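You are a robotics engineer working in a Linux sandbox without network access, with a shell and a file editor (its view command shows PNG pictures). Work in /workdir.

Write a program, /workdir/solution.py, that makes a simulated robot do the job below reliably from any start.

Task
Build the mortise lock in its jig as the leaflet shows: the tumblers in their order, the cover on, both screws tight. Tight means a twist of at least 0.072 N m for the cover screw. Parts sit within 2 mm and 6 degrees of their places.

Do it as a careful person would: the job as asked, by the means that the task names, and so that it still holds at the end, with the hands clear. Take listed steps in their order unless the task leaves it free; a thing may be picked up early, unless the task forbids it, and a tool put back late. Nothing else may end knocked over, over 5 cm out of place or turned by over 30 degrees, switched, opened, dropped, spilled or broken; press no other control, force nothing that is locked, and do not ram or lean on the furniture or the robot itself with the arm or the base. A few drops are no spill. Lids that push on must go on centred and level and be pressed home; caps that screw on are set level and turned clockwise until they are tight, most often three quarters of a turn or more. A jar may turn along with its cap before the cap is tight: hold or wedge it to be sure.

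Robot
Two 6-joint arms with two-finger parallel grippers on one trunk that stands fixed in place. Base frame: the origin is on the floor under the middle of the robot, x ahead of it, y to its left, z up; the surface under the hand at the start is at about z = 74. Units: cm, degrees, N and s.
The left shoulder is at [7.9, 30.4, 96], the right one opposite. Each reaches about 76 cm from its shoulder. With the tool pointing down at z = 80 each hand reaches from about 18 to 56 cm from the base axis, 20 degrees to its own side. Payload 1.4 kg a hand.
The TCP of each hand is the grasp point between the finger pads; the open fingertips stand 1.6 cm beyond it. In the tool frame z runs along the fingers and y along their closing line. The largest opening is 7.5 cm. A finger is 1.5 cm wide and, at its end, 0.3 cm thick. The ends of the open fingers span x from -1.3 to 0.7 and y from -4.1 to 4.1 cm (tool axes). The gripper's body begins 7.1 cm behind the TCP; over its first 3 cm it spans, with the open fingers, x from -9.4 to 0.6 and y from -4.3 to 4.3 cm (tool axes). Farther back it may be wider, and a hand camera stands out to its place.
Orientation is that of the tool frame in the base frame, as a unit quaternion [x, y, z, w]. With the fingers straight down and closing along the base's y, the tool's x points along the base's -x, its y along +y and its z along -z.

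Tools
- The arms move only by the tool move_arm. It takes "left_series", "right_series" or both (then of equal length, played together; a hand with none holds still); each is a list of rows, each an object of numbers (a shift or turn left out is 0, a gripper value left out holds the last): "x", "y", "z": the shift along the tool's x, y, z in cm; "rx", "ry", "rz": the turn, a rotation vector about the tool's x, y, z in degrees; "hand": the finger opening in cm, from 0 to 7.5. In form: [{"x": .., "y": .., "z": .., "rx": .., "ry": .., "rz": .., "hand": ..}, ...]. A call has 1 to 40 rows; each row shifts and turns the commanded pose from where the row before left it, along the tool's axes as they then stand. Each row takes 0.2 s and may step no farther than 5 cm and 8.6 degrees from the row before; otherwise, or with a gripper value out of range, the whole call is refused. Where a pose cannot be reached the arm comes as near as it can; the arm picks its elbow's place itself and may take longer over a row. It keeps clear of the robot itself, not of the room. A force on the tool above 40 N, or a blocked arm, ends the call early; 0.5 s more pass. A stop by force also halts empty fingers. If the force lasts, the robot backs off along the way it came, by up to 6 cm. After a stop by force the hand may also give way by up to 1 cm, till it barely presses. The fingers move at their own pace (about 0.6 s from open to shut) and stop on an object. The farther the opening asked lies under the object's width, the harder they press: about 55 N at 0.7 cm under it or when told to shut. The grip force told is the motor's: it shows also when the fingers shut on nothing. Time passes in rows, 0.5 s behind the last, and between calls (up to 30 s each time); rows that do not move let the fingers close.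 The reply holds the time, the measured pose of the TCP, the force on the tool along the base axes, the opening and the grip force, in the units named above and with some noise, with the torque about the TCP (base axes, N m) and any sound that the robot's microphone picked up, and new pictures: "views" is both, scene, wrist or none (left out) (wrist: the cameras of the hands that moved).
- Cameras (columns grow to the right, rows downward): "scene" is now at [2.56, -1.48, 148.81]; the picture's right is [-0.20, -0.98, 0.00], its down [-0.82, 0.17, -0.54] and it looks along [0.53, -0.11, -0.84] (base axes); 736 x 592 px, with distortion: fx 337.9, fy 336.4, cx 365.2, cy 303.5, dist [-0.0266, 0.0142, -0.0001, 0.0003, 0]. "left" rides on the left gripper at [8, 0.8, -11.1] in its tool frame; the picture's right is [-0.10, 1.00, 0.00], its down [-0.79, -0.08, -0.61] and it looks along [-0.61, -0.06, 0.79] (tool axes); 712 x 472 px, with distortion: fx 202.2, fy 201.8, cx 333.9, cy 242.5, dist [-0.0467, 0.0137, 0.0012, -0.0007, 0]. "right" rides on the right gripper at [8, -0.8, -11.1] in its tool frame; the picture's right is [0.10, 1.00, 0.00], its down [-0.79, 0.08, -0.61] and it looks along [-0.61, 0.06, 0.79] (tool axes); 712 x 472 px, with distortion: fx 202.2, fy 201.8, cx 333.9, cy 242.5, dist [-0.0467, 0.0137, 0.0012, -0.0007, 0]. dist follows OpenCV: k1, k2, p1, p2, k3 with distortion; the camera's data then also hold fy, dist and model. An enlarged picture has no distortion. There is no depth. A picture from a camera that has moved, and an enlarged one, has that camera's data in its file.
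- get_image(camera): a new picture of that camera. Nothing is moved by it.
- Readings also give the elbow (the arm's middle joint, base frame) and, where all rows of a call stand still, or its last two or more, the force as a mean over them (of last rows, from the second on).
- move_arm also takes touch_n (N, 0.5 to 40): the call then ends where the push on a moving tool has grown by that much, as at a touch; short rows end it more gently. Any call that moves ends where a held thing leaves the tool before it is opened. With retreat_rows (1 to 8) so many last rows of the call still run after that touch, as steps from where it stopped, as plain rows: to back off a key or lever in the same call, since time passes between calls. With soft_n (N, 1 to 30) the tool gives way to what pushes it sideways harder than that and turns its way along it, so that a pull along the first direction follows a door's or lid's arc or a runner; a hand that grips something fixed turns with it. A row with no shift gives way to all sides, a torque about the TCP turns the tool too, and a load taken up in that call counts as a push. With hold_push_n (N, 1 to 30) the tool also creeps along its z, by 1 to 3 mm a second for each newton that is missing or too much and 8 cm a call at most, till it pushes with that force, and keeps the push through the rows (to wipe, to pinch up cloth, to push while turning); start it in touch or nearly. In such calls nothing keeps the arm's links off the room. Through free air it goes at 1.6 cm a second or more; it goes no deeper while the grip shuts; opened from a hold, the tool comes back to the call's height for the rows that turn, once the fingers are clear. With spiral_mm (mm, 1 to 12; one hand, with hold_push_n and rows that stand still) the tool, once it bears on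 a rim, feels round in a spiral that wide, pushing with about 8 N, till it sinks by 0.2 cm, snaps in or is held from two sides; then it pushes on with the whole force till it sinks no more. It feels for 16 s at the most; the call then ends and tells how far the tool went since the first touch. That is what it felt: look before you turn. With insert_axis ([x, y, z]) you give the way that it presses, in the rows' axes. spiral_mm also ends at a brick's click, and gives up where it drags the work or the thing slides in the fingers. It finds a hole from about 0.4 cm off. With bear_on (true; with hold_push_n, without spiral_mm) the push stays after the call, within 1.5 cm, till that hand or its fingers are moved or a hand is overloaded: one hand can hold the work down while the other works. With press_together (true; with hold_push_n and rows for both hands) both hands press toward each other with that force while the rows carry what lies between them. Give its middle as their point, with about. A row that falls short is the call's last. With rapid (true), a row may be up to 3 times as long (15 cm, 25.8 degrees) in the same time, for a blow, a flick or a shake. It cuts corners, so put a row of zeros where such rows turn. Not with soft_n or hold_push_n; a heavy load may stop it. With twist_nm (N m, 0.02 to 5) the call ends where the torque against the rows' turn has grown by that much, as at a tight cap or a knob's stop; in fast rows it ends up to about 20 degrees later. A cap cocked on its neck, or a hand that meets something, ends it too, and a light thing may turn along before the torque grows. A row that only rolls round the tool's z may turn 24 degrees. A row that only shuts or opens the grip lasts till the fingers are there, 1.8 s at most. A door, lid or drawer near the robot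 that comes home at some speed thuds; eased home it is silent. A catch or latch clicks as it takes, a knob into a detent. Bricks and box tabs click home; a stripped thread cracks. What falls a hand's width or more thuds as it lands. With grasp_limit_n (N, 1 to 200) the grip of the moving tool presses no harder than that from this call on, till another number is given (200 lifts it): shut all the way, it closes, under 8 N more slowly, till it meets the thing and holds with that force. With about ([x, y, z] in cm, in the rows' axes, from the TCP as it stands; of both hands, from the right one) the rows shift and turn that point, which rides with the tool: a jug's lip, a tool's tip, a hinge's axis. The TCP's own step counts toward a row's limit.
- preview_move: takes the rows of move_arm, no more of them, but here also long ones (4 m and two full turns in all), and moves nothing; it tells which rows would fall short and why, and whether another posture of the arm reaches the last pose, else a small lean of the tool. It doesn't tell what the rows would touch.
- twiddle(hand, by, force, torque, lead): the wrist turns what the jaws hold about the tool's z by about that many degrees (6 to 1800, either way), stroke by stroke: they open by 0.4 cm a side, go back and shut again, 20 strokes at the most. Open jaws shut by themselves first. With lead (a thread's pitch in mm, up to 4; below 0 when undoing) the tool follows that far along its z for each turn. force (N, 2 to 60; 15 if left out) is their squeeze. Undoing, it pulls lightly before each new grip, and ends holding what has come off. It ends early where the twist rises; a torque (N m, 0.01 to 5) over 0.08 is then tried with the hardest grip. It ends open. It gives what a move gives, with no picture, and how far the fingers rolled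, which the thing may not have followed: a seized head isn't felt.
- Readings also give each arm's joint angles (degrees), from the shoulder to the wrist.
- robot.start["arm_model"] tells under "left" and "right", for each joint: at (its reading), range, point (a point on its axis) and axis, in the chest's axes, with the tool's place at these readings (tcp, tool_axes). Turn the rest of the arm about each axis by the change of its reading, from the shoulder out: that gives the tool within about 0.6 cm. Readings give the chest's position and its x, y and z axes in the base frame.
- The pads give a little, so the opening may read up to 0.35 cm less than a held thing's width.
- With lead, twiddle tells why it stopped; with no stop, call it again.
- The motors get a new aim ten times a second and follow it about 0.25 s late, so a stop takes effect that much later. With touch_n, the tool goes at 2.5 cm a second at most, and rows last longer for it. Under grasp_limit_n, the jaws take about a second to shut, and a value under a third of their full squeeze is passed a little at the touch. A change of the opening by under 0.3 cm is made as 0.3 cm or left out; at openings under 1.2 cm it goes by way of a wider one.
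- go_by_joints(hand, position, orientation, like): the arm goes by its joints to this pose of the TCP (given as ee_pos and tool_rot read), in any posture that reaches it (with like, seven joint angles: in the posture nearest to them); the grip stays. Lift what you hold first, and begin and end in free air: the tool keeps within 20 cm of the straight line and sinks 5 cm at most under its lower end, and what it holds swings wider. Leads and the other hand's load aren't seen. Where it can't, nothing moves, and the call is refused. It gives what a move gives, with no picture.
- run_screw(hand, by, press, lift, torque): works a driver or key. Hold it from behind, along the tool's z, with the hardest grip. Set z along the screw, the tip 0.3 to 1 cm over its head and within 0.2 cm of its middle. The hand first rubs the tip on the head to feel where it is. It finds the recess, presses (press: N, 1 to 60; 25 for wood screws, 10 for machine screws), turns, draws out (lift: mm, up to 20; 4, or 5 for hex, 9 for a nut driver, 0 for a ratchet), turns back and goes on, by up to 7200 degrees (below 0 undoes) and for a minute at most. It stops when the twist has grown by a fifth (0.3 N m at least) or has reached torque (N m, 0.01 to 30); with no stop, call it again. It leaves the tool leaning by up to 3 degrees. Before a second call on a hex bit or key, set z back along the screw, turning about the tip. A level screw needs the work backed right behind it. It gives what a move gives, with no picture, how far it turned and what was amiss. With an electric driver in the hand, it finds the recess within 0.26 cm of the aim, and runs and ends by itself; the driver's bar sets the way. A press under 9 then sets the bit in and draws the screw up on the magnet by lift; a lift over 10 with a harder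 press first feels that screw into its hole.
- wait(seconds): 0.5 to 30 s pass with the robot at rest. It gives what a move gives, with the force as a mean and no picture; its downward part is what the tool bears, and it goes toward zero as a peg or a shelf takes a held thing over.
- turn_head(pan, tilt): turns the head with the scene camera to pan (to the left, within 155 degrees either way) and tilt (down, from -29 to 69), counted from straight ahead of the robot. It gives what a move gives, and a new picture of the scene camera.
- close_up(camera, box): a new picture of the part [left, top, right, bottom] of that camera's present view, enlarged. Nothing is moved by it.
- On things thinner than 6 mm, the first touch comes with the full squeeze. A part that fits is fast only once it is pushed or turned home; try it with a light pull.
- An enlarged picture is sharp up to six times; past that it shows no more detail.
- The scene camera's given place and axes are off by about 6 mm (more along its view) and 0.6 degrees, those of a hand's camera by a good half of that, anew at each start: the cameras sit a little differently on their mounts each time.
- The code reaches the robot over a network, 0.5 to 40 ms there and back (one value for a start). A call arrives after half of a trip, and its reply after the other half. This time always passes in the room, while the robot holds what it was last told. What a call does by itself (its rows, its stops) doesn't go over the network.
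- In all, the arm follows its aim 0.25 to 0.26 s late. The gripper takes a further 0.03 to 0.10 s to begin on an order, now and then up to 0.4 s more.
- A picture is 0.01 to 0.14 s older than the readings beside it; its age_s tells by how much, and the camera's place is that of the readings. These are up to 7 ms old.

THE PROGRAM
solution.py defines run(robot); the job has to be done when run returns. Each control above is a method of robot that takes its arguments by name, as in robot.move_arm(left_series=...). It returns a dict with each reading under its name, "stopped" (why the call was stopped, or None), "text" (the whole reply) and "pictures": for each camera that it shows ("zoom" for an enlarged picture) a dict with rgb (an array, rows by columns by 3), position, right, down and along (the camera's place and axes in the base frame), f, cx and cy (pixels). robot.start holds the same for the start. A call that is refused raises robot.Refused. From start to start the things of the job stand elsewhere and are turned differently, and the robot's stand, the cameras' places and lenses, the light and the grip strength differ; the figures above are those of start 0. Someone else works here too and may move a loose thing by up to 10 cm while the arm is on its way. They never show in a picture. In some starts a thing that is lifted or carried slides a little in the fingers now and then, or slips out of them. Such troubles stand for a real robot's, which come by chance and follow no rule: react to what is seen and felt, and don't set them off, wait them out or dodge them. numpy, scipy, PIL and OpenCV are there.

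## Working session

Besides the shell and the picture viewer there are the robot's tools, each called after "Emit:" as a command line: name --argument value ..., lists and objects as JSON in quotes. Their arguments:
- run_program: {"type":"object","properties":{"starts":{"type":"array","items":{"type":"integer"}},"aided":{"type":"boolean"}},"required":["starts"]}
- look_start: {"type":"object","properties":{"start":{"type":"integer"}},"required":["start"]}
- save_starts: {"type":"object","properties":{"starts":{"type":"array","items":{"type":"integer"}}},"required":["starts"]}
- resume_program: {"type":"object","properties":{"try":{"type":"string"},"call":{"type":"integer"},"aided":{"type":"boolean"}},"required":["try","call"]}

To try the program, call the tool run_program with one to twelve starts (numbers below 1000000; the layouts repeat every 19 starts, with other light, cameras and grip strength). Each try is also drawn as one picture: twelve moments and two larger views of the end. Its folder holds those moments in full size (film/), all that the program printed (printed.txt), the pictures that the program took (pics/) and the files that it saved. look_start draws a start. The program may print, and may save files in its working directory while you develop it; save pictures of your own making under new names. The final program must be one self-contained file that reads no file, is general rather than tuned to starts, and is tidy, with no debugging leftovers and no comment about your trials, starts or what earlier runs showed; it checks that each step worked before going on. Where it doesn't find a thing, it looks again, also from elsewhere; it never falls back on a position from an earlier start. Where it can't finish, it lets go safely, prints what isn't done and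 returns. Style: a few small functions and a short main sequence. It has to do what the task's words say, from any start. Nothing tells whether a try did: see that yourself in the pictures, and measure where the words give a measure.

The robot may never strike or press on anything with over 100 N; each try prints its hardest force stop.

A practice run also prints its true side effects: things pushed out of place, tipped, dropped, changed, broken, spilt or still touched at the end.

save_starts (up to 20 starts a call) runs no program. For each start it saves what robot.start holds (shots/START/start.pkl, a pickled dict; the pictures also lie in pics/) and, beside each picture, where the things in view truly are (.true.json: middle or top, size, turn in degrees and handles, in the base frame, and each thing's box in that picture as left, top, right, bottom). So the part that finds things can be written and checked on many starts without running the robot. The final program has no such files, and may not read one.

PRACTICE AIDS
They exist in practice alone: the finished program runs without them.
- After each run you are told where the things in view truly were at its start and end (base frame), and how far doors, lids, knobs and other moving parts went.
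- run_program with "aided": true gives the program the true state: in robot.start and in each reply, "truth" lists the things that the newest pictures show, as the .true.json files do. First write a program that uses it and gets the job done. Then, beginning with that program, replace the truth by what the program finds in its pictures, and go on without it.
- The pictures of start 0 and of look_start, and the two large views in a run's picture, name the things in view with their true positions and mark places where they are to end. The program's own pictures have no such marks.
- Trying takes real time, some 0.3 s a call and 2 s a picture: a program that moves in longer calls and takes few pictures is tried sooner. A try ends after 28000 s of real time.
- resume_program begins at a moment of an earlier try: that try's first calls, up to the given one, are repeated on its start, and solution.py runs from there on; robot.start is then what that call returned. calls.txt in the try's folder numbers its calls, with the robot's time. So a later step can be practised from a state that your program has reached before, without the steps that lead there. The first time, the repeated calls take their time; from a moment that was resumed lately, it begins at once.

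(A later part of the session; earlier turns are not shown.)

Emit:
run_program --starts '[0,9,12,3]' --aided true

```text
start 0: the program ran to its end; ended at 14 s after 12 calls; force stops 0; side effects: none; picture: runs/013_start0/film.png
truly, at the start (base frame, cm): latch bolt middle [51.6, 31.4, 74.8], turned -113.0 degrees; bolt spring middle [43.0, 10.1, 75.1], turned -90.0 degrees; spindle follower middle [32.8, 8.9, 75.6], turned 60.0 degrees; return rocker middle [50.9, 7.3, 74.7], turned 31.0 degrees; throw cam middle [38.7, 6.2, 75.2], turned -104.0 degrees; clutch motor middle [33.7, -2.1, 74.7], turned 178.0 degrees; deadbolt middle [51.2, -64.0, 74.8], turned -40.0 degrees; brass tumbler middle [33.0, -39.8, 75.4], turned -92.0 degrees; black tumbler middle [32.8, -45.3, 75.4], turned -92.0 degrees; steel tumbler middle [33.2, -34.3, 75.4], turned -92.0 degrees; bolt switch middle [29.7, -57.1, 74.7], turned -27.0 degrees; mortise cover middle [29.0, -20.2, 76.1], turned 73.0 degrees; cover screw middle [26.8, -37.0, 74.6], turned -178.0 degrees; cover screw middle [45.1, -39.7, 74.8], turned -82.0 degrees; bolt parts board middle [37.2, -41.5, 74.8], turned -92.0 degrees; electric cross screwdriver middle [58.5, -41.5, 89.9], turned -88.0 degrees
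truly, at the end (base frame, cm): latch bolt middle [51.6, 31.4, 74.8], turned -113.0 degrees; bolt spring middle [43.0, 10.1, 75.1], turned -90.0 degrees; spindle follower middle [32.8, 8.9, 75.6], turned 60.0 degrees; return rocker middle [50.9, 7.3, 74.7], turned 31.0 degrees; throw cam middle [38.7, 6.2, 75.2], turned -104.0 degrees; clutch motor middle [33.7, -2.1, 74.7], turned 178.0 degrees; deadbolt middle [51.2, -64.0, 74.8], turned -40.0 degrees; brass tumbler middle [33.0, -39.8, 75.4], turned -92.0 degrees; black tumbler middle [32.8, -45.3, 75.4], turned -92.0 degrees; steel tumbler middle [33.2, -34.3, 75.4], turned -92.0 degrees; bolt switch middle [29.7, -57.1, 74.7], turned -27.0 degrees; mortise cover middle [29.0, -20.2, 76.1], turned 73.0 degrees; cover screw middle [26.8, -37.0, 74.6], turned -178.0 degrees; cover screw middle [45.1, -39.7, 74.8], turned -82.0 degrees; bolt parts board middle [37.2, -41.5, 74.8], turned -92.0 degrees

start 9: the program ran to its end; ended at 15 s after 12 calls; force stops 0; side effects: none; picture: runs/013_start9/film.png
truly, at the start (base frame, cm): latch bolt middle [59.2, 31.9, 75.1], turned -99.0 degrees; bolt spring middle [55.2, 18.2, 75.1], turned -106.0 degrees; spindle follower middle [43.7, 16.7, 75.6], turned 128.0 degrees; return rocker middle [35.2, 32.0, 74.7], turned -117.0 degrees; throw cam middle [35.2, 26.8, 74.7], turned -109.0 degrees; clutch motor middle [42.6, 44.3, 74.7], turned 160.0 degrees; deadbolt middle [53.0, -52.0, 74.8], turned 95.0 degrees; black tumbler middle [38.7, -37.0, 75.4], turned -90.0 degrees; steel tumbler middle [38.7, -26.0, 75.5], turned -90.0 degrees; bolt switch middle [52.7, -35.9, 75.2], turned 6.0 degrees; mortise cover middle [36.6, -27.1,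 76.3], turned -98.0 degrees; cover screw middle [28.5, -38.5, 74.3], turned -171.0 degrees; cover screw middle [44.4, -57.9, 74.3], turned -119.0 degrees; bolt parts board middle [43.0, -33.0, 74.8], turned -90.0 degrees; cover plate rest middle [36.5, -5.0, 74.7], turned -90.0 degrees; mortise case middle [50.3, -5.0, 76.0], turned -90.0 degrees
truly, at the end (base frame, cm): latch bolt middle [59.2, 31.9, 75.1], turned -99.0 degrees; bolt spring middle [55.2, 18.2, 75.1], turned -106.0 degrees; spindle follower middle [43.7, 16.7, 75.6], turned 128.0 degrees; return rocker middle [35.2, 32.0, 74.7], turned -117.0 degrees; throw cam middle [35.2, 26.8, 74.7], turned -109.0 degrees; clutch motor middle [42.6, 44.3, 74.7], turned 160.0 degrees; deadbolt middle [53.0, -52.0, 74.8], turned 95.0 degrees; black tumbler middle [38.7, -37.0, 75.4], turned -90.0 degrees; bolt switch middle [52.7, -35.9, 75.2], turned 6.0 degrees; mortise cover middle [36.6, -27.1, 76.3], turned -98.0 degrees; cover screw middle [28.5, -38.5, 74.3], turned -171.0 degrees; cover screw middle [44.4, -57.9, 74.3], turned -119.0 degrees

start 12: the program ran to its end; ended at 13 s after 12 calls; force stops 0; side effects: none; picture: runs/013_start12/film.png
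truly, at the start (base frame, cm): latch bolt middle [32.8, 10.2, 75.1], turned -133.0 degrees; bolt spring middle [48.3, 16.0, 75.1], turned -91.0 degrees; spindle follower middle [65.8, -0.4, 75.1], turned -33.0 degrees; return rocker middle [50.3, 21.0, 75.2], turned -143.0 degrees; throw cam middle [60.4, 34.7, 74.7], turned 116.0 degrees; clutch motor middle [54.6, 26.1, 75.0], turned 100.0 degrees; deadbolt middle [50.4, -28.5, 75.2], turned 115.0 degrees; brass tumbler middle [38.7, -36.5, 75.4], turned -90.0 degrees; black tumbler middle [38.7, -42.0, 75.4], turned -90.0 degrees; steel tumbler middle [38.7, -31.0, 75.4], turned -90.0 degrees; bolt switch middle [29.3, -33.0, 74.7], turned -110.0 degrees; mortise cover middle [36.8, -17.7, 76.0], turned 98.0 degrees; cover screw middle [47.6, -36.3, 74.8], turned 93.0 degrees; cover screw middle [34.7, -52.1, 74.4], turned -148.0 degrees; cover plate rest middle [36.3, -9.5, 74.7], turned -81.0 degrees; bolt parts board middle [43.0, -38.0, 74.8], turned -90.0 degrees
truly, at the end (base frame, cm): latch bolt middle [32.8, 10.2, 75.1], turned -133.0 degrees; bolt spring middle [48.3, 16.0, 75.1], turned -91.0 degrees; spindle follower middle [65.8, -0.4, 75.1], turned -33.0 degrees; return rocker middle [50.3, 21.0, 75.2], turned -143.0 degrees; throw cam middle [60.4, 34.7, 74.7], turned 116.0 degrees; clutch motor middle [54.6, 26.1, 75.0], turned 100.0 degrees; deadbolt middle [50.4, -28.5, 75.2], turned 115.0 degrees; brass tumbler middle [38.7, -36.5, 75.4], turned -90.0 degrees; black tumbler middle [38.7, -42.0, 75.4], turned -90.0 degrees; steel tumbler middle [38.7, -31.0, 75.4], turned -90.0 degrees; bolt switch middle [29.3, -33.0, 74.7], turned -110.0 degrees; mortise cover middle [36.8, -17.7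, 76.0], turned 98.0 degrees; cover screw middle [47.6, -36.3, 74.8], turned 93.0 degrees; cover screw middle [34.7, -52.1, 74.4], turned -148.0 degrees

start 3: the program ran to its end; ended at 13 s after 12 calls; force stops 0; side effects: none; picture: runs/013_start3/film.png
truly, at the start (base frame, cm): latch bolt middle [35.6, 38.1, 74.8], turned -95.0 degrees; bolt spring middle [45.3, 19.8, 75.1], turned -89.0 degrees; spindle follower middle [42.4, 28.4, 75.6], turned -12.0 degrees; return rocker middle [42.6, 9.4, 74.6], turned -7.0 degrees; throw cam middle [37.5, 6.0, 74.7], turned 109.0 degrees; clutch motor middle [47.9, 38.1, 74.7], turned 1.0 degrees; deadbolt middle [47.4, -24.5, 75.2], turned 46.0 degrees; brass tumbler middle [35.7, -31.5, 75.4], turned -90.0 degrees; black tumbler middle [35.7, -37.0, 75.4], turned -90.0 degrees; steel tumbler middle [35.7, -26.0, 75.4], turned -90.0 degrees; bolt switch middle [43.9, -51.3, 74.7], turned -45.0 degrees; mortise cover middle [33.2, -12.6, 76.1], turned 65.0 degrees; cover screw middle [29.7, -28.4, 74.6], turned 134.0 degrees; cover screw middle [36.6, -50.7, 74.3], turned -23.0 degrees; bolt parts board middle [40.0, -33.0, 74.8], turned -90.0 degrees; cover plate rest middle [36.4, -5.6, 74.7], turned -105.0 degrees
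truly, at the end (base frame, cm): latch bolt middle [35.6, 38.1, 74.8], turned -95.0 degrees; bolt spring middle [45.3, 19.8, 75.1], turned -89.0 degrees; spindle follower middle [42.4, 28.4, 75.6], turned -12.0 degrees; return rocker middle [42.6, 9.4, 74.6], turned -7.0 degrees; throw cam middle [37.5, 6.0, 74.7], turned 109.0 degrees; clutch motor middle [47.9, 38.1, 74.7], turned 1.0 degrees; deadbolt middle [47.4, -24.5, 75.2], turned 46.0 degrees; brass tumbler middle [35.7, -31.5, 75.4], turned -90.0 degrees; black tumbler middle [35.7, -37.0, 75.4], turned -90.0 degrees; steel tumbler middle [35.7, -26.0, 75.4], turned -90.0 degrees; bolt switch middle [43.9, -51.3, 74.7], turned -45.0 degrees; mortise cover middle [33.2, -12.6, 76.1], turned 65.0 degrees; cover screw middle [29.7, -28.4, 74.6], turned 134.0 degrees; cover screw middle [36.6, -50.7, 74.3], turned -23.0 degrees
```

```bash
cd /workdir; ls; ls dev runs; wc -l dev/*.py
```

```text
dev
pics
runs
shots
solution.py
start0
dev:
an1.py
ba0.pkl
ba0.py
base0.py
cal.py
cal7.pkl
case.pkl
case2.pkl
case2.py
case_fit.py
driver.pkl
driver.py
finger.pkl
finger.py
k10.pkl
kin0.py
mk.py
parts.pkl
parts.py
rect.py
refine.py
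sheet.py
t1.py
t2.py
t3.py
t_arm.py
t_col.py
tools.py
v_arm.py
v_case.py
v_chain.py
v_geom.py
v_parts.py
x11.py
x13.py
x_log.py

runs:
002_start1
003_start0
004_start0
005_start7
006_start7
007_start10
007_start7
008_start7
009_start7
010_start7
011_start7
012_start7
013_start0
013_start12
013_start3
013_start9
   11 dev/an1.py
   38 dev/ba0.py
   48 dev/base0.py
   25 dev/cal.py
   41 dev/case2.py
   33 dev/case_fit.py
   28 dev/driver.py
   45 dev/finger.py
   38 dev/kin0.py
    4 dev/mk.py
   73 dev/parts.py
   17 dev/rect.py
   39 dev/refine.py
   13 dev/sheet.py
    8 dev/t1.py
   14 dev/t2.py
    9 dev/t3.py
   45 dev/t_arm.py
   20 dev/t_col.py
   51 dev/tools.py
  105 dev/v_arm.py
   37 dev/v_case.py
   74 dev/v_chain.py
  304 dev/v_geom.py
   47 dev/v_parts.py
   39 dev/x11.py
   16 dev/x13.py
   10 dev/x_log.py
 1232 total
```

```bash
cd /workdir/dev; cat v_geom.py v_case.py v_parts.py
```

```text
import cv2
import numpy as np
from numpy.linalg import inv
from scipy.optimize import least_squares
from scipy.spatial import ConvexHull
from scipy.spatial.transform import Rotation


# ---------------------------------------------------------------- poses (4 x 4 matrices, cm and degrees)

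def shift(x=0.0, y=0.0, z=0.0):
    T = np.eye(4)
    T[:3, 3] = x, y, z
    return T


def turn(x=0.0, y=0.0, z=0.0):
    T = np.eye(4)
    T[:3, :3] = cv2.Rodrigues(np.radians([x, y, z]).astype(float))[0]
    return T


def apply(T, points):
    return np.asarray(points, float) @ T[:3, :3].T + T[:3, 3]


def rotvec(T):
    return Rotation.from_matrix(T[..., :3, :3]).as_rotvec(degrees=True)


def as_pose(six):
    return shift(*six[:3]) @ turn(*six[3:])


def as_six(T):
    return np.concatenate([T[..., :3, 3], rotvec(T)], -1)


def yaw_of(T):
    return np.degrees(np.arctan2(T[1, 0] - T[0, 1], T[0, 0] + T[1, 1]))


def wrap(angle):
    return (angle + 180) % 360 - 180


def norm(v):
    return float(np.linalg.norm(v))


# ---------------------------------------------------------------- shapes made of convex pieces

def box(x0, x1, y0, y1, z0, z1):
    return np.array([(x, y, z) for x in (x0, x1) for y in (y0, y1) for z in (z0, z1)], float)


def lathe(x, y, *rings, sides=24):
    """Upright round body through rings given as (radius, z)."""
    a = np.arange(sides) * 2 * np.pi / sides
    return np.vstack([np.c_[x + r * np.cos(a), y + r * np.sin(a), np.full(sides, z)] for r, z in rings])


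def disc(x, y, r, z0, z1, sides=24):
    return lathe(x, y, (r, z0), (r, z1), sides=sides)


def rod(*rings, sides=16):
    """Round body along x through rings given as (radius, x)."""
    return lathe(0, 0, *rings, sides=sides)[:, [2, 0, 1]]


def plate(outline, z0, z1):
    return np.array([(x, y, z) for x, y in outline for z in (z0, z1)], float)


def hull(points):
    """Face planes of a convex piece, and its edges with the normals to either side."""
    h = ConvexHull(points)
    ends, normals = [], []
    for i, (corners, others) in enumerate(zip(h.simplices, h.neighbors)):
        for k, j in enumerate(others):
            if i < j and h.equations[i, :3] @ h.equations[j, :3] < 0.9999:
                ends.append(np.delete(corners, k))
                normals.append((h.equations[i, :3], h.equations[j, :3]))
    return np.unique(h.equations.round(6), axis=0), np.array(ends), np.array(normals)


def ray_span(planes, points, eye):
    """The stretch of each sight line, from the point (0) to the eye (1), that lies inside a convex piece."""
    height = points @ planes[:, :3].T + planes[:, 3]
    slope = planes[:, :3] @ eye + planes[:, 3] - height
    t = -height / np.where(np.abs(slope) < 1e-9, 1e-9, slope)
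    return np.where(slope < 0, t, 0).max(1).clip(0), np.where(slope >= 0, t, 1).min(1).clip(None, 1)


class Shape:
    """A rigid thing. Each piece is a cloud of corner points, or a tuple of such a cloud and the holes in it."""

    def __init__(self, *pieces):
        self.pieces, self.clouds = [], []
        corners, ends, normals, hollow = [], [], [], []
        for piece in pieces:
            clouds = piece if isinstance(piece, tuple) else (piece,)
            self.clouds.append(clouds)
            self.pieces.append([])
            for k, cloud in enumerate(clouds):
                planes, e, n = hull(cloud)
                self.pieces[-1].append(planes)
                ends.append(e + sum(map(len, corners)))
                normals.append(n)
                hollow += [k > 0] * len(e)
                corners.append(cloud)
        self.corners, self.ends, self.normals = np.vstack(corners), np.vstack(ends), np.vstack(normals)
        self.hollow = np.array(hollow)
        self.crease = (self.normals[:, 0] * self.normals[:, 1]).sum(1) < 0.85
        self.middle = (self.corners.min(0) + self.corners.max(0)) / 2
        self.radius = np.linalg.norm(self.corners - self.middle, axis=1).max()

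    def hides(self, points, eye, slack=0.03):
        """Which points (in the shape's frame) the shape hides from the eye."""
        hidden = np.zeros(len(points), bool)
        sight = eye - points
        reach = np.linalg.norm(sight, axis=1)
        sight /= reach[:, None]
        for (body, *holes), (cloud, *_) in zip(self.pieces, self.clouds):
            middle = cloud.mean(0)
            near = np.linalg.norm(np.cross(middle - points, sight), axis=1) < np.linalg.norm(cloud - middle, axis=1).max()
            i = np.flatnonzero(near & ~hidden)
            if len(i):
                a, b = ray_span(body, points[i], eye)
                inside = (b - a).clip(0)
                for hole in holes:
                    c, d = ray_span(hole, points[i], eye)
                    inside -= (np.minimum(b, d) - np.maximum(a, c)).clip(0)
                hidden[i] = inside * reach[i] > slack
        return hidden

    def samples(self, eye, spacing):
        """Places on the edges that face the eye: corner numbers and the fraction between them."""
        a, b = self.corners[self.ends[:, 0]], self.corners[self.ends[:, 1]]
        facing = np.einsum('ekj,ej->ek', self.normals, eye - a) > 0
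        shown = np.where(self.hollow, self.crease, (facing[:, 0] != facing[:, 1]) | self.crease & facing[:, 0])
        total = np.r_[0, np.cumsum(np.linalg.norm(b - a, axis=1) * shown)]
        along = np.arange(spacing / 2, total[-1], spacing)
        e = np.searchsorted(total, along) - 1
        return self.ends[e], ((along - total[e]) / (total[e + 1] - total[e]))[:, None]

    def edges(self, eye, spacing):
        """Visible edge points and their directions."""
        ends, t = self.samples(eye, spacing)
        a, b = self.corners[ends[:, 0]], self.corners[ends[:, 1]]
        points = a + t * (b - a)
        seen = ~self.hides(points, eye)
        return points[seen], ((b - a) / np.linalg.norm(b - a, axis=1)[:, None])[seen]


# ---------------------------------------------------------------- pictures and edge fitting

class View:
    """An undistorted picture with its camera's pose."""

    def __init__(self, picture, pose=None):
        self.rgb = np.ascontiguousarray(picture['rgb'])
        self.f, self.centre = picture['f'], np.array([picture['cx'], picture['cy']])
        self.size = np.array(self.rgb.shape[1::-1])
        self.pose = camera_pose(picture) if pose is None else pose
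        self.smooth = cv2.GaussianBlur(np.sqrt(self.rgb.astype(np.float32) + 12) * 16, (0, 0), 0.9)

    def pixels(self, points):
        v = apply(inv(self.pose), points)
        return v[..., :2] / np.maximum(v[..., 2:], 0.1) * self.f + self.centre

    def sight(self, pixels):
        flat = (np.asarray(pixels, float) - self.centre) / self.f
        return np.concatenate([flat, np.ones_like(flat[..., :1])], -1) @ self.pose[:3, :3].T

    def on_level(self, pixels, z):
        ray = self.sight(pixels)
        return self.pose[:3, 3] + ray * (z - self.pose[2, 3]) / ray[..., 2:]

    def holds(self, pixels, margin=3):
        return ((pixels > margin) & (pixels < self.size - 1 - margin)).all(-1)

    def scale(self, point):
        """Pixels per cm at a point."""
        return self.f / max(apply(inv(self.pose), point)[2], 1.0)

    def steps(self, pixels, normals, reach):
        """Strength of the colour step at each whole offset along the normals."""
        offsets = np.arange(-reach - 1, reach + 2)
        line = pixels[:, None] + offsets[None, :, None] * normals[:, None]
        across = normals[:, None, ::-1] * [1, -1]
        profile = sum(cv2.remap(self.smooth, (line + k * across).astype(np.float32), None, cv2.INTER_LINEAR,
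                                borderMode=cv2.BORDER_REPLICATE) for k in (-2, 0, 2)) / 3
        return np.linalg.norm(profile[:, 2:] - profile[:, :-2], axis=2) / 2


def camera_pose(picture):
    T = shift(*picture['position'])
    T[:3, :3] = Rotation.from_matrix(np.c_[picture['right'], picture['down'], picture['along']]).as_matrix()
    return T


def image_normals(view, points, directions):
    pixels = view.pixels(points)
    tangent = view.pixels(points + 0.01 * directions) - pixels
    return pixels, tangent[:, ::-1] * [1, -1] / (np.linalg.norm(tangent, axis=1)[:, None] + 1e-9)


def edge_candidates(view, pixels, normals, reach, keep=5):
    """Offsets and strengths of the clearest picture edges across each model edge point."""
    step = view.steps(pixels, normals, reach)
    left, mid, right = step[:, :-2], step[:, 1:-1], step[:, 2:]
    offset = np.arange(1 - reach, reach) + (0.5 * (right - left) / np.maximum(2 * mid - left - right, 1e-6)).clip(-1, 1)
    strength = ((mid >= left) & (mid > right)) * mid ** 2 / (mid ** 2 + 25) * mid ** 0.25 / 2
    best = np.argsort(-strength, axis=1)[:, :keep]
    return np.take_along_axis(offset, best, 1), np.take_along_axis(strength, best, 1)


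def visible_edges(view, items, blockers=(), spacing=5):
    """Edge points and directions (base frame) of placed shapes that the view shows past the blockers."""
    eye, points, directions = view.pose[:3, 3], [], []
    for shape, T in items:
        P, D = shape.edges(apply(inv(T), eye), spacing / view.scale(apply(T, shape.middle)))
        P, D = apply(T, P), D @ T[:3, :3].T
        seen = view.holds(view.pixels(P))
        for other, U in [*items, *blockers]:
            if other is not shape or U is not T:
                seen[seen] = ~other.hides(apply(inv(U), P[seen]), apply(inv(U), eye))
        points.append(P[seen])
        directions.append(D[seen])
    return np.vstack(points), np.vstack(directions)


def edge_field(view, shrink):
    """Direction of the picture's edges, as doubled angles weighted by a saturating strength."""
    small = cv2.resize(view.smooth, None, fx=1 / shrink, fy=1 / shrink, interpolation=cv2.INTER_AREA)
    gx, gy = cv2.Sobel(small, -1, 1, 0) / 8, cv2.Sobel(small, -1, 0, 1) / 8
    xx, yy, xy = (gx * gx).sum(2), (gy * gy).sum(2), (gx * gy).sum(2)
    return cv2.GaussianBlur(np.dstack([xx - yy, 2 * xy]) / (xx + yy + 30)[..., None], (0, 0), 0.8)


def slide_match(field, shrink, pixels, normals, reach):
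    """The best shift (pixels) of edge points over an edge field, and how well they then agree."""
    spots = np.round((pixels + 0.5) / shrink - 0.5).astype(int)
    low, r = spots.min(0), int(reach / shrink) + 1
    width, height = spots.max(0) - low + 1
    stamp = np.zeros((height, width, 2), np.float32)
    np.add.at(stamp, (spots[:, 1] - low[1], spots[:, 0] - low[0]),
              np.c_[normals[:, 0] ** 2 - normals[:, 1] ** 2, 2 * normals[:, 0] * normals[:, 1]])
    area = cv2.warpAffine(field, np.array([[1.0, 0, r - low[0]], [0, 1, r - low[1]]]), (width + 2 * r, height + 2 * r),
                          flags=cv2.INTER_NEAREST)
    _, best, _, at = cv2.minMaxLoc(cv2.matchTemplate(area, stamp, cv2.TM_CCORR))
    return (np.array(at) - r) * shrink, best / len(pixels)


def search(view, items, reach, blockers=(), rolls=(0,), zooms=(1,)):
    """A rigid shift (base frame) that lays placed shapes onto the picture, within reach cm across the view."""
    P, D = visible_edges(view, items, blockers, 4)
    if len(P) < 12:
        return np.eye(4), 0.0
    middle, eye = P.mean(0), view.pose[:3, 3]
    scale, sight = view.scale(middle), (middle - eye) / norm(middle - eye)
    shrink = int(np.clip(round(scale / 22), 2, 4))
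    field, best = edge_field(view, shrink), (-1, None)
    for roll in rolls:
        for zoom in zooms:
            M = shift(*(eye + (middle - eye) / zoom)) @ turn(*(sight * roll)) @ shift(*-middle)
            offset, score = slide_match(field, shrink, *image_normals(view, apply(M, P), D @ M[:3, :3].T), reach * scale)
            best = max(best, (score, shift(*view.pose[:3, :2] @ offset / scale / zoom) @ M), key=lambda b: b[0])
    return best[1], best[0]


def fit(views, items, frame, slack, spread=4.0, blockers=(), expected=None):
    """Move placed shapes as one until their edges lie on the pictures' edges, starting about spread pixels off.

    slack is how far (three shifts, three turns, along the axes of frame) they may be from where they are
    expected. Returns the move (base frame), how well their edges are found (0 to 1), and the fit's covariance.
    """
    M, stiffness = np.eye(4), np.diag(1 / np.square(slack))
    expected = frame if expected is None else expected
    for wide, narrow in (spread, spread / 2), (spread / 2, 1.2), (1.5, 1.0):
        F, J, offset, strength = M @ frame, [], [], []
        for view in views:
            P, D = visible_edges(view, [(shape, M @ T) for shape, T in items], blockers)
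            if len(P):
                pixels, normals = image_normals(view, P, D)
                G = np.stack([((view.pixels(P + axis * 1e-3) - pixels) * normals).sum(1) * 1e3 for axis in F[:3, :3].T], 1)
                J.append(np.c_[G, np.radians(np.cross(apply(inv(F), P), G))])
                o, s = edge_candidates(view, pixels, normals, int(2.5 * wide + 3))
                offset.append(o)
                strength.append(s)
        if sum(map(len, J)) < 12:
            return M, 0.0, np.linalg.inv(stiffness)
        J, offset, strength, x = np.vstack(J), np.vstack(offset), np.vstack(strength), np.zeros(6)
        pull = stiffness @ as_six(inv(expected) @ F)
        for sigma in np.geomspace(wide, narrow, 14):
            like = strength * np.exp(-0.5 * ((offset - (J @ x)[:, None]) / sigma) ** 2)
            total = like.sum(1)
            w = total / (total + 0.35) / (1 + sigma) ** 2
            A = J.T @ (J * w[:, None]) + stiffness
            x = np.linalg.solve(A, J.T @ (w * (like * offset).sum(1) / (total + 1e-9)) - pull)
        M = F @ as_pose(x) @ inv(frame)
    return M, float(np.mean(total / (total + 0.1))), np.linalg.inv(A)


# ---------------------------------------------------------------- the lock
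# The lock's frame lies in the middle of the case's floor: x to the back wall, y to the latch end, z up.

def rounded(x0, x1, y0, y1, r):
    middles = (x1 - r, y1 - r), (x0 + r, y1 - r), (x0 + r, y0 + r), (x1 - r, y0 + r)
    return [(x + r * np.cos(a), y + r * np.sin(a))
            for k, (x, y) in enumerate(middles) for a in np.linspace(k, k + 1, 4) * np.pi / 2]


def pocket(x, y, a, b, wall):
    return box(x - a - wall, x + a + wall, y - b - wall, y + b + wall, 0, 0.4), box(x - a, x + a, y - b, y + b, 0, 0.4)


def pin(x, y, r, height):
    return lathe(x, y, (r, 0), (r, height - 0.7 * r), (0.62 * r, height), sides=16)


SCREW_HOLES = (-3.8, 7.9), (3.8, -7.9)
CASE = Shape(
    box(-5.2, 4.9, -8.8, 8.8, -0.25, 0), box(4.65, 4.9, -8.8, 8.8, 0, 1.6),
    box(-4.9, 4.9, 8.55, 8.8, 0, 1.6), box(-4.9, 4.9, -8.8, -8.55, 0, 1.6),
    *[box(-4.9, -4.65, a, b, 0, 1.6) for a, b in ((-8.8, -6.35), (-2.85, 4.55), (7.05, 8.8))],
    *[box(-5.2, -4.9, a, b, -0.25, 1.83) for a, b in ((-11.8, -6.35), (-2.85, 4.55), (7.05, 11.8))],
    pocket(-2.7, 2.2, 1.45, 0.95, 0.2), pocket(-1.2, -7.4, 1.05, 0.55, 0.17),
    (disc(1, 1.6, 1.2, 0, 0.25), disc(1, 1.6, 0.86, 0, 0.25)),
    *[box(0.2, 1.15, y - 0.3, y + 0.3, 0, 0.7) for y in (5.1, 6.5)],
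    *[box(2.2, 4.2, y - 0.15, y + 0.15, 0, 0.35) for y in (5.0, 6.6)],
    *[(disc(x, y, 0.55, 0, 1.62), disc(x, y, 0.23, 0.5, 1.62)) for x, y in SCREW_HOLES],
    pin(3.7, 7.8, 0.3, 2.25), pin(2.2, -4.6, 0.3, 2.25), pin(3.4, -1.2, 0.3, 1.6), pin(-2.4, -1, 0.3, 1.6),
    *[pin(x, y, 0.145, 0.75) for x, y in ((-2.95, -2.2), (-1.85, -2.2), (2.85, 0.8), (3.95, 0.8))])
JIG = Shape(
    plate(rounded(-6.2, 6.2, -13.2, 13.2, 0.5), -1.05, -0.27), box(4.97, 5.77, -9.67, 9.67, -0.27, 0.5),
    *[box(-4, 5.77, s * 8.88, s * 9.67, -0.27, 0.5) for s in (-1, 1)],
    *[box(-6.02, -5.27, s * 8, s * 11.6, -0.27, 0.53) for s in (-1, 1)],
    *[disc(x, y, 0.38, -0.27, -0.07, 8) for x in (-2.5, 5) for y in (-11.8, 11.8)])

TABLE, BOARD, FLOOR = 74.0, 74.5, 75.05  # heights of the mat, the blue boards and the case's floor


def sticker(x0, x1, y0, y1, z):
    return box(x0, x1, y0, y1, z, z + 0.002)


def tumbler(neck):
    outline = [(x, s * y) for x, y in ((-4.4, 0.6), (-4, 1.1), (-2, 1.1), (0, 0.8), (0.4, 0.69), (0.69, 0.4), (0.8, 0))
               for s in (-1, 1)]
    z = 0.278, 0.28
    return Shape((plate(outline, *z), disc(0, 0, 0.335, *z, 16), box(-3.73, -2.98, -0.365, 0.365, *z),
                  box(-2.98, -2.5, neck - 0.15, neck + 0.15, *z), box(-2.5, -1.8, -0.6, 0.6, *z)))


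SWITCH = Shape(box(-1, 1, -0.5, 0.5, 0, 1.3), box(-0.8, -0.4, -0.2, 0.2, 1.3, 1.43))
MOTOR = Shape(plate(rounded(-0.2, 1.4, -0.9, 0.9, 0.15), 0, 1.3), plate(rounded(-1.4, -0.2, -0.89, 0.89, 0.22), 0, 1.16),
              disc(0.8, 0, 0.3, 1.3, 1.42, 12), sticker(-1.15, -0.45, -0.6, 0.6, 1.16))
LATCH = Shape(np.array([(x, y, z) for y in (-1.2, 1.2) for x, z in ((0, 0), (0, 1.45), (-2.18, 1.45), (-3.3, 0.2), (-3.3, 0))]),
              box(0, 4.41, -0.345, 0.345, 0, 0.64), box(4.41, 4.8, -1, 1, 0, 1.35))
SPRING = Shape(rod((0.6, -1.4), (0.6, 1.4)) + [0, 0, 0.6])
FOLLOWER = Shape(disc(0, 0, 1.135, 0.6, 1.85), disc(0, 0, 0.8, 0, 0.6),
                 (lathe(0, 0, (0.8, 1.85), (0.8, 2.11), (0.715, 2.2)), box(-0.5, 0.5, -0.5, 0.5, 2.19, 2.2)),
                 plate([(-0.48, 1), (0.48, 1), (0.215, 3.58), (-0.215, 3.58)], 1.13, 1.65))
CAM = Shape((disc(0, 0, 0.8, 0, 1.43), disc(0, 0, 0.335, 0, 1.43, 12)), box(-0.33, 0.33, -1.8, -0.7, 0, 0.61))
ROCKER = Shape((disc(0, 0, 0.745, 0, 1.43), disc(0, 0, 0.335, 0, 1.43, 12)),
               plate([(-0.33, 0.65), (0.33, 0.65), (0.3, 2.71), (0, 3), (-0.3, 2.71)], 0, 0.5))
DEADBOLT = Shape(box(-3.4, 0, -1.7, 1.7, 0, 1.47), box(1.61, 2.11, -0.25, 0.25, 0.27, 1.45),
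                 (box(0, 6.4, -1.5, 1.5, 0.268, 0.27), box(4.86, 5.88, -0.33, 0.33, 0.268, 0.27)))
COVER = Shape((plate(rounded(-4.88, 4.9, -8.8, 8.8, 0.33), 0.198, 0.2),
               *[disc(x, y, r, 0.198, 0.2, 12) for (x, y), r in zip([*SCREW_HOLES, (3.7, 7.8), (2.2, -4.6)], (0.3, 0.3, 0.34, 0.34))]),
              (disc(1, 1.6, 1.34, 0.2, 1.39), disc(1, 1.6, 0.835, 0.2, 1.39)), sticker(-3.42, -1.01, -6.02, -1, 0.2))
SCREW = Shape(lathe(0, 0, (0.17, 0), (0.24, 0.08), (0.24, 1.25), sides=12), lathe(0, 0, (0.46, 1.25), (0.46, 1.57), (0.3, 1.8), sides=12))

# The driver's frame lies in its top, the rack's in the mouth of the driver's hole.
DRIVER = Shape(np.vstack([plate(rounded(-2.1, 2.1, -2.1, 2.1, 0.6), -10.3, -0.45), plate(rounded(-1.7, 1.7, -1.7, 1.7, 0.25), -10.75, 0)]),
               lathe(0, 0, (1.43, -10.75), (1.43, -12.6), (0.65, -13.4)), disc(0, 0, 0.33, -19, -13.4, 12),
               box(-3.05, 2.05, -0.38, 0.38, -12.18, -11.34), *[box(-1.3, 1.3, y, y + 0.002, -9.38, -2.97) for y in (-2.102, 2.1)])
RACK = Shape((box(-3.5, 3.5, -13.7, 5.3, -7, 0), disc(0, 0, 0.52, -6, 0, 12)),
             lathe(0, -8.2, (1, 2.3), (1.6, 10), (1.16, 12.5), sides=12))

# The gripper, in the tool frame; a finger's y counts from its pad.
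FINGER_CUTS = [box(*cut[1:], cut[0], cut[0])[::2] for cut in (
    (1.6, -0.72, 0.4, 0.01, 0.28), (-1.14, -3.3, 0.44, 0.05, 0.76), (-3, -6, 0.44, 0.11, 1.54), (-5, -9.4, 0.45, 0.3, 2.4))]
FINGERS = [Shape(*[np.vstack(pair) * [1, s, 1] for pair in zip(FINGER_CUTS, FINGER_CUTS[1:])]) for s in (1, -1)]
PALM = Shape(box(-9.6, 0.5, -4.5, 4.5, -8.2, -5), disc(-4.4, 0, 3, -20, -8.2, 8))
```

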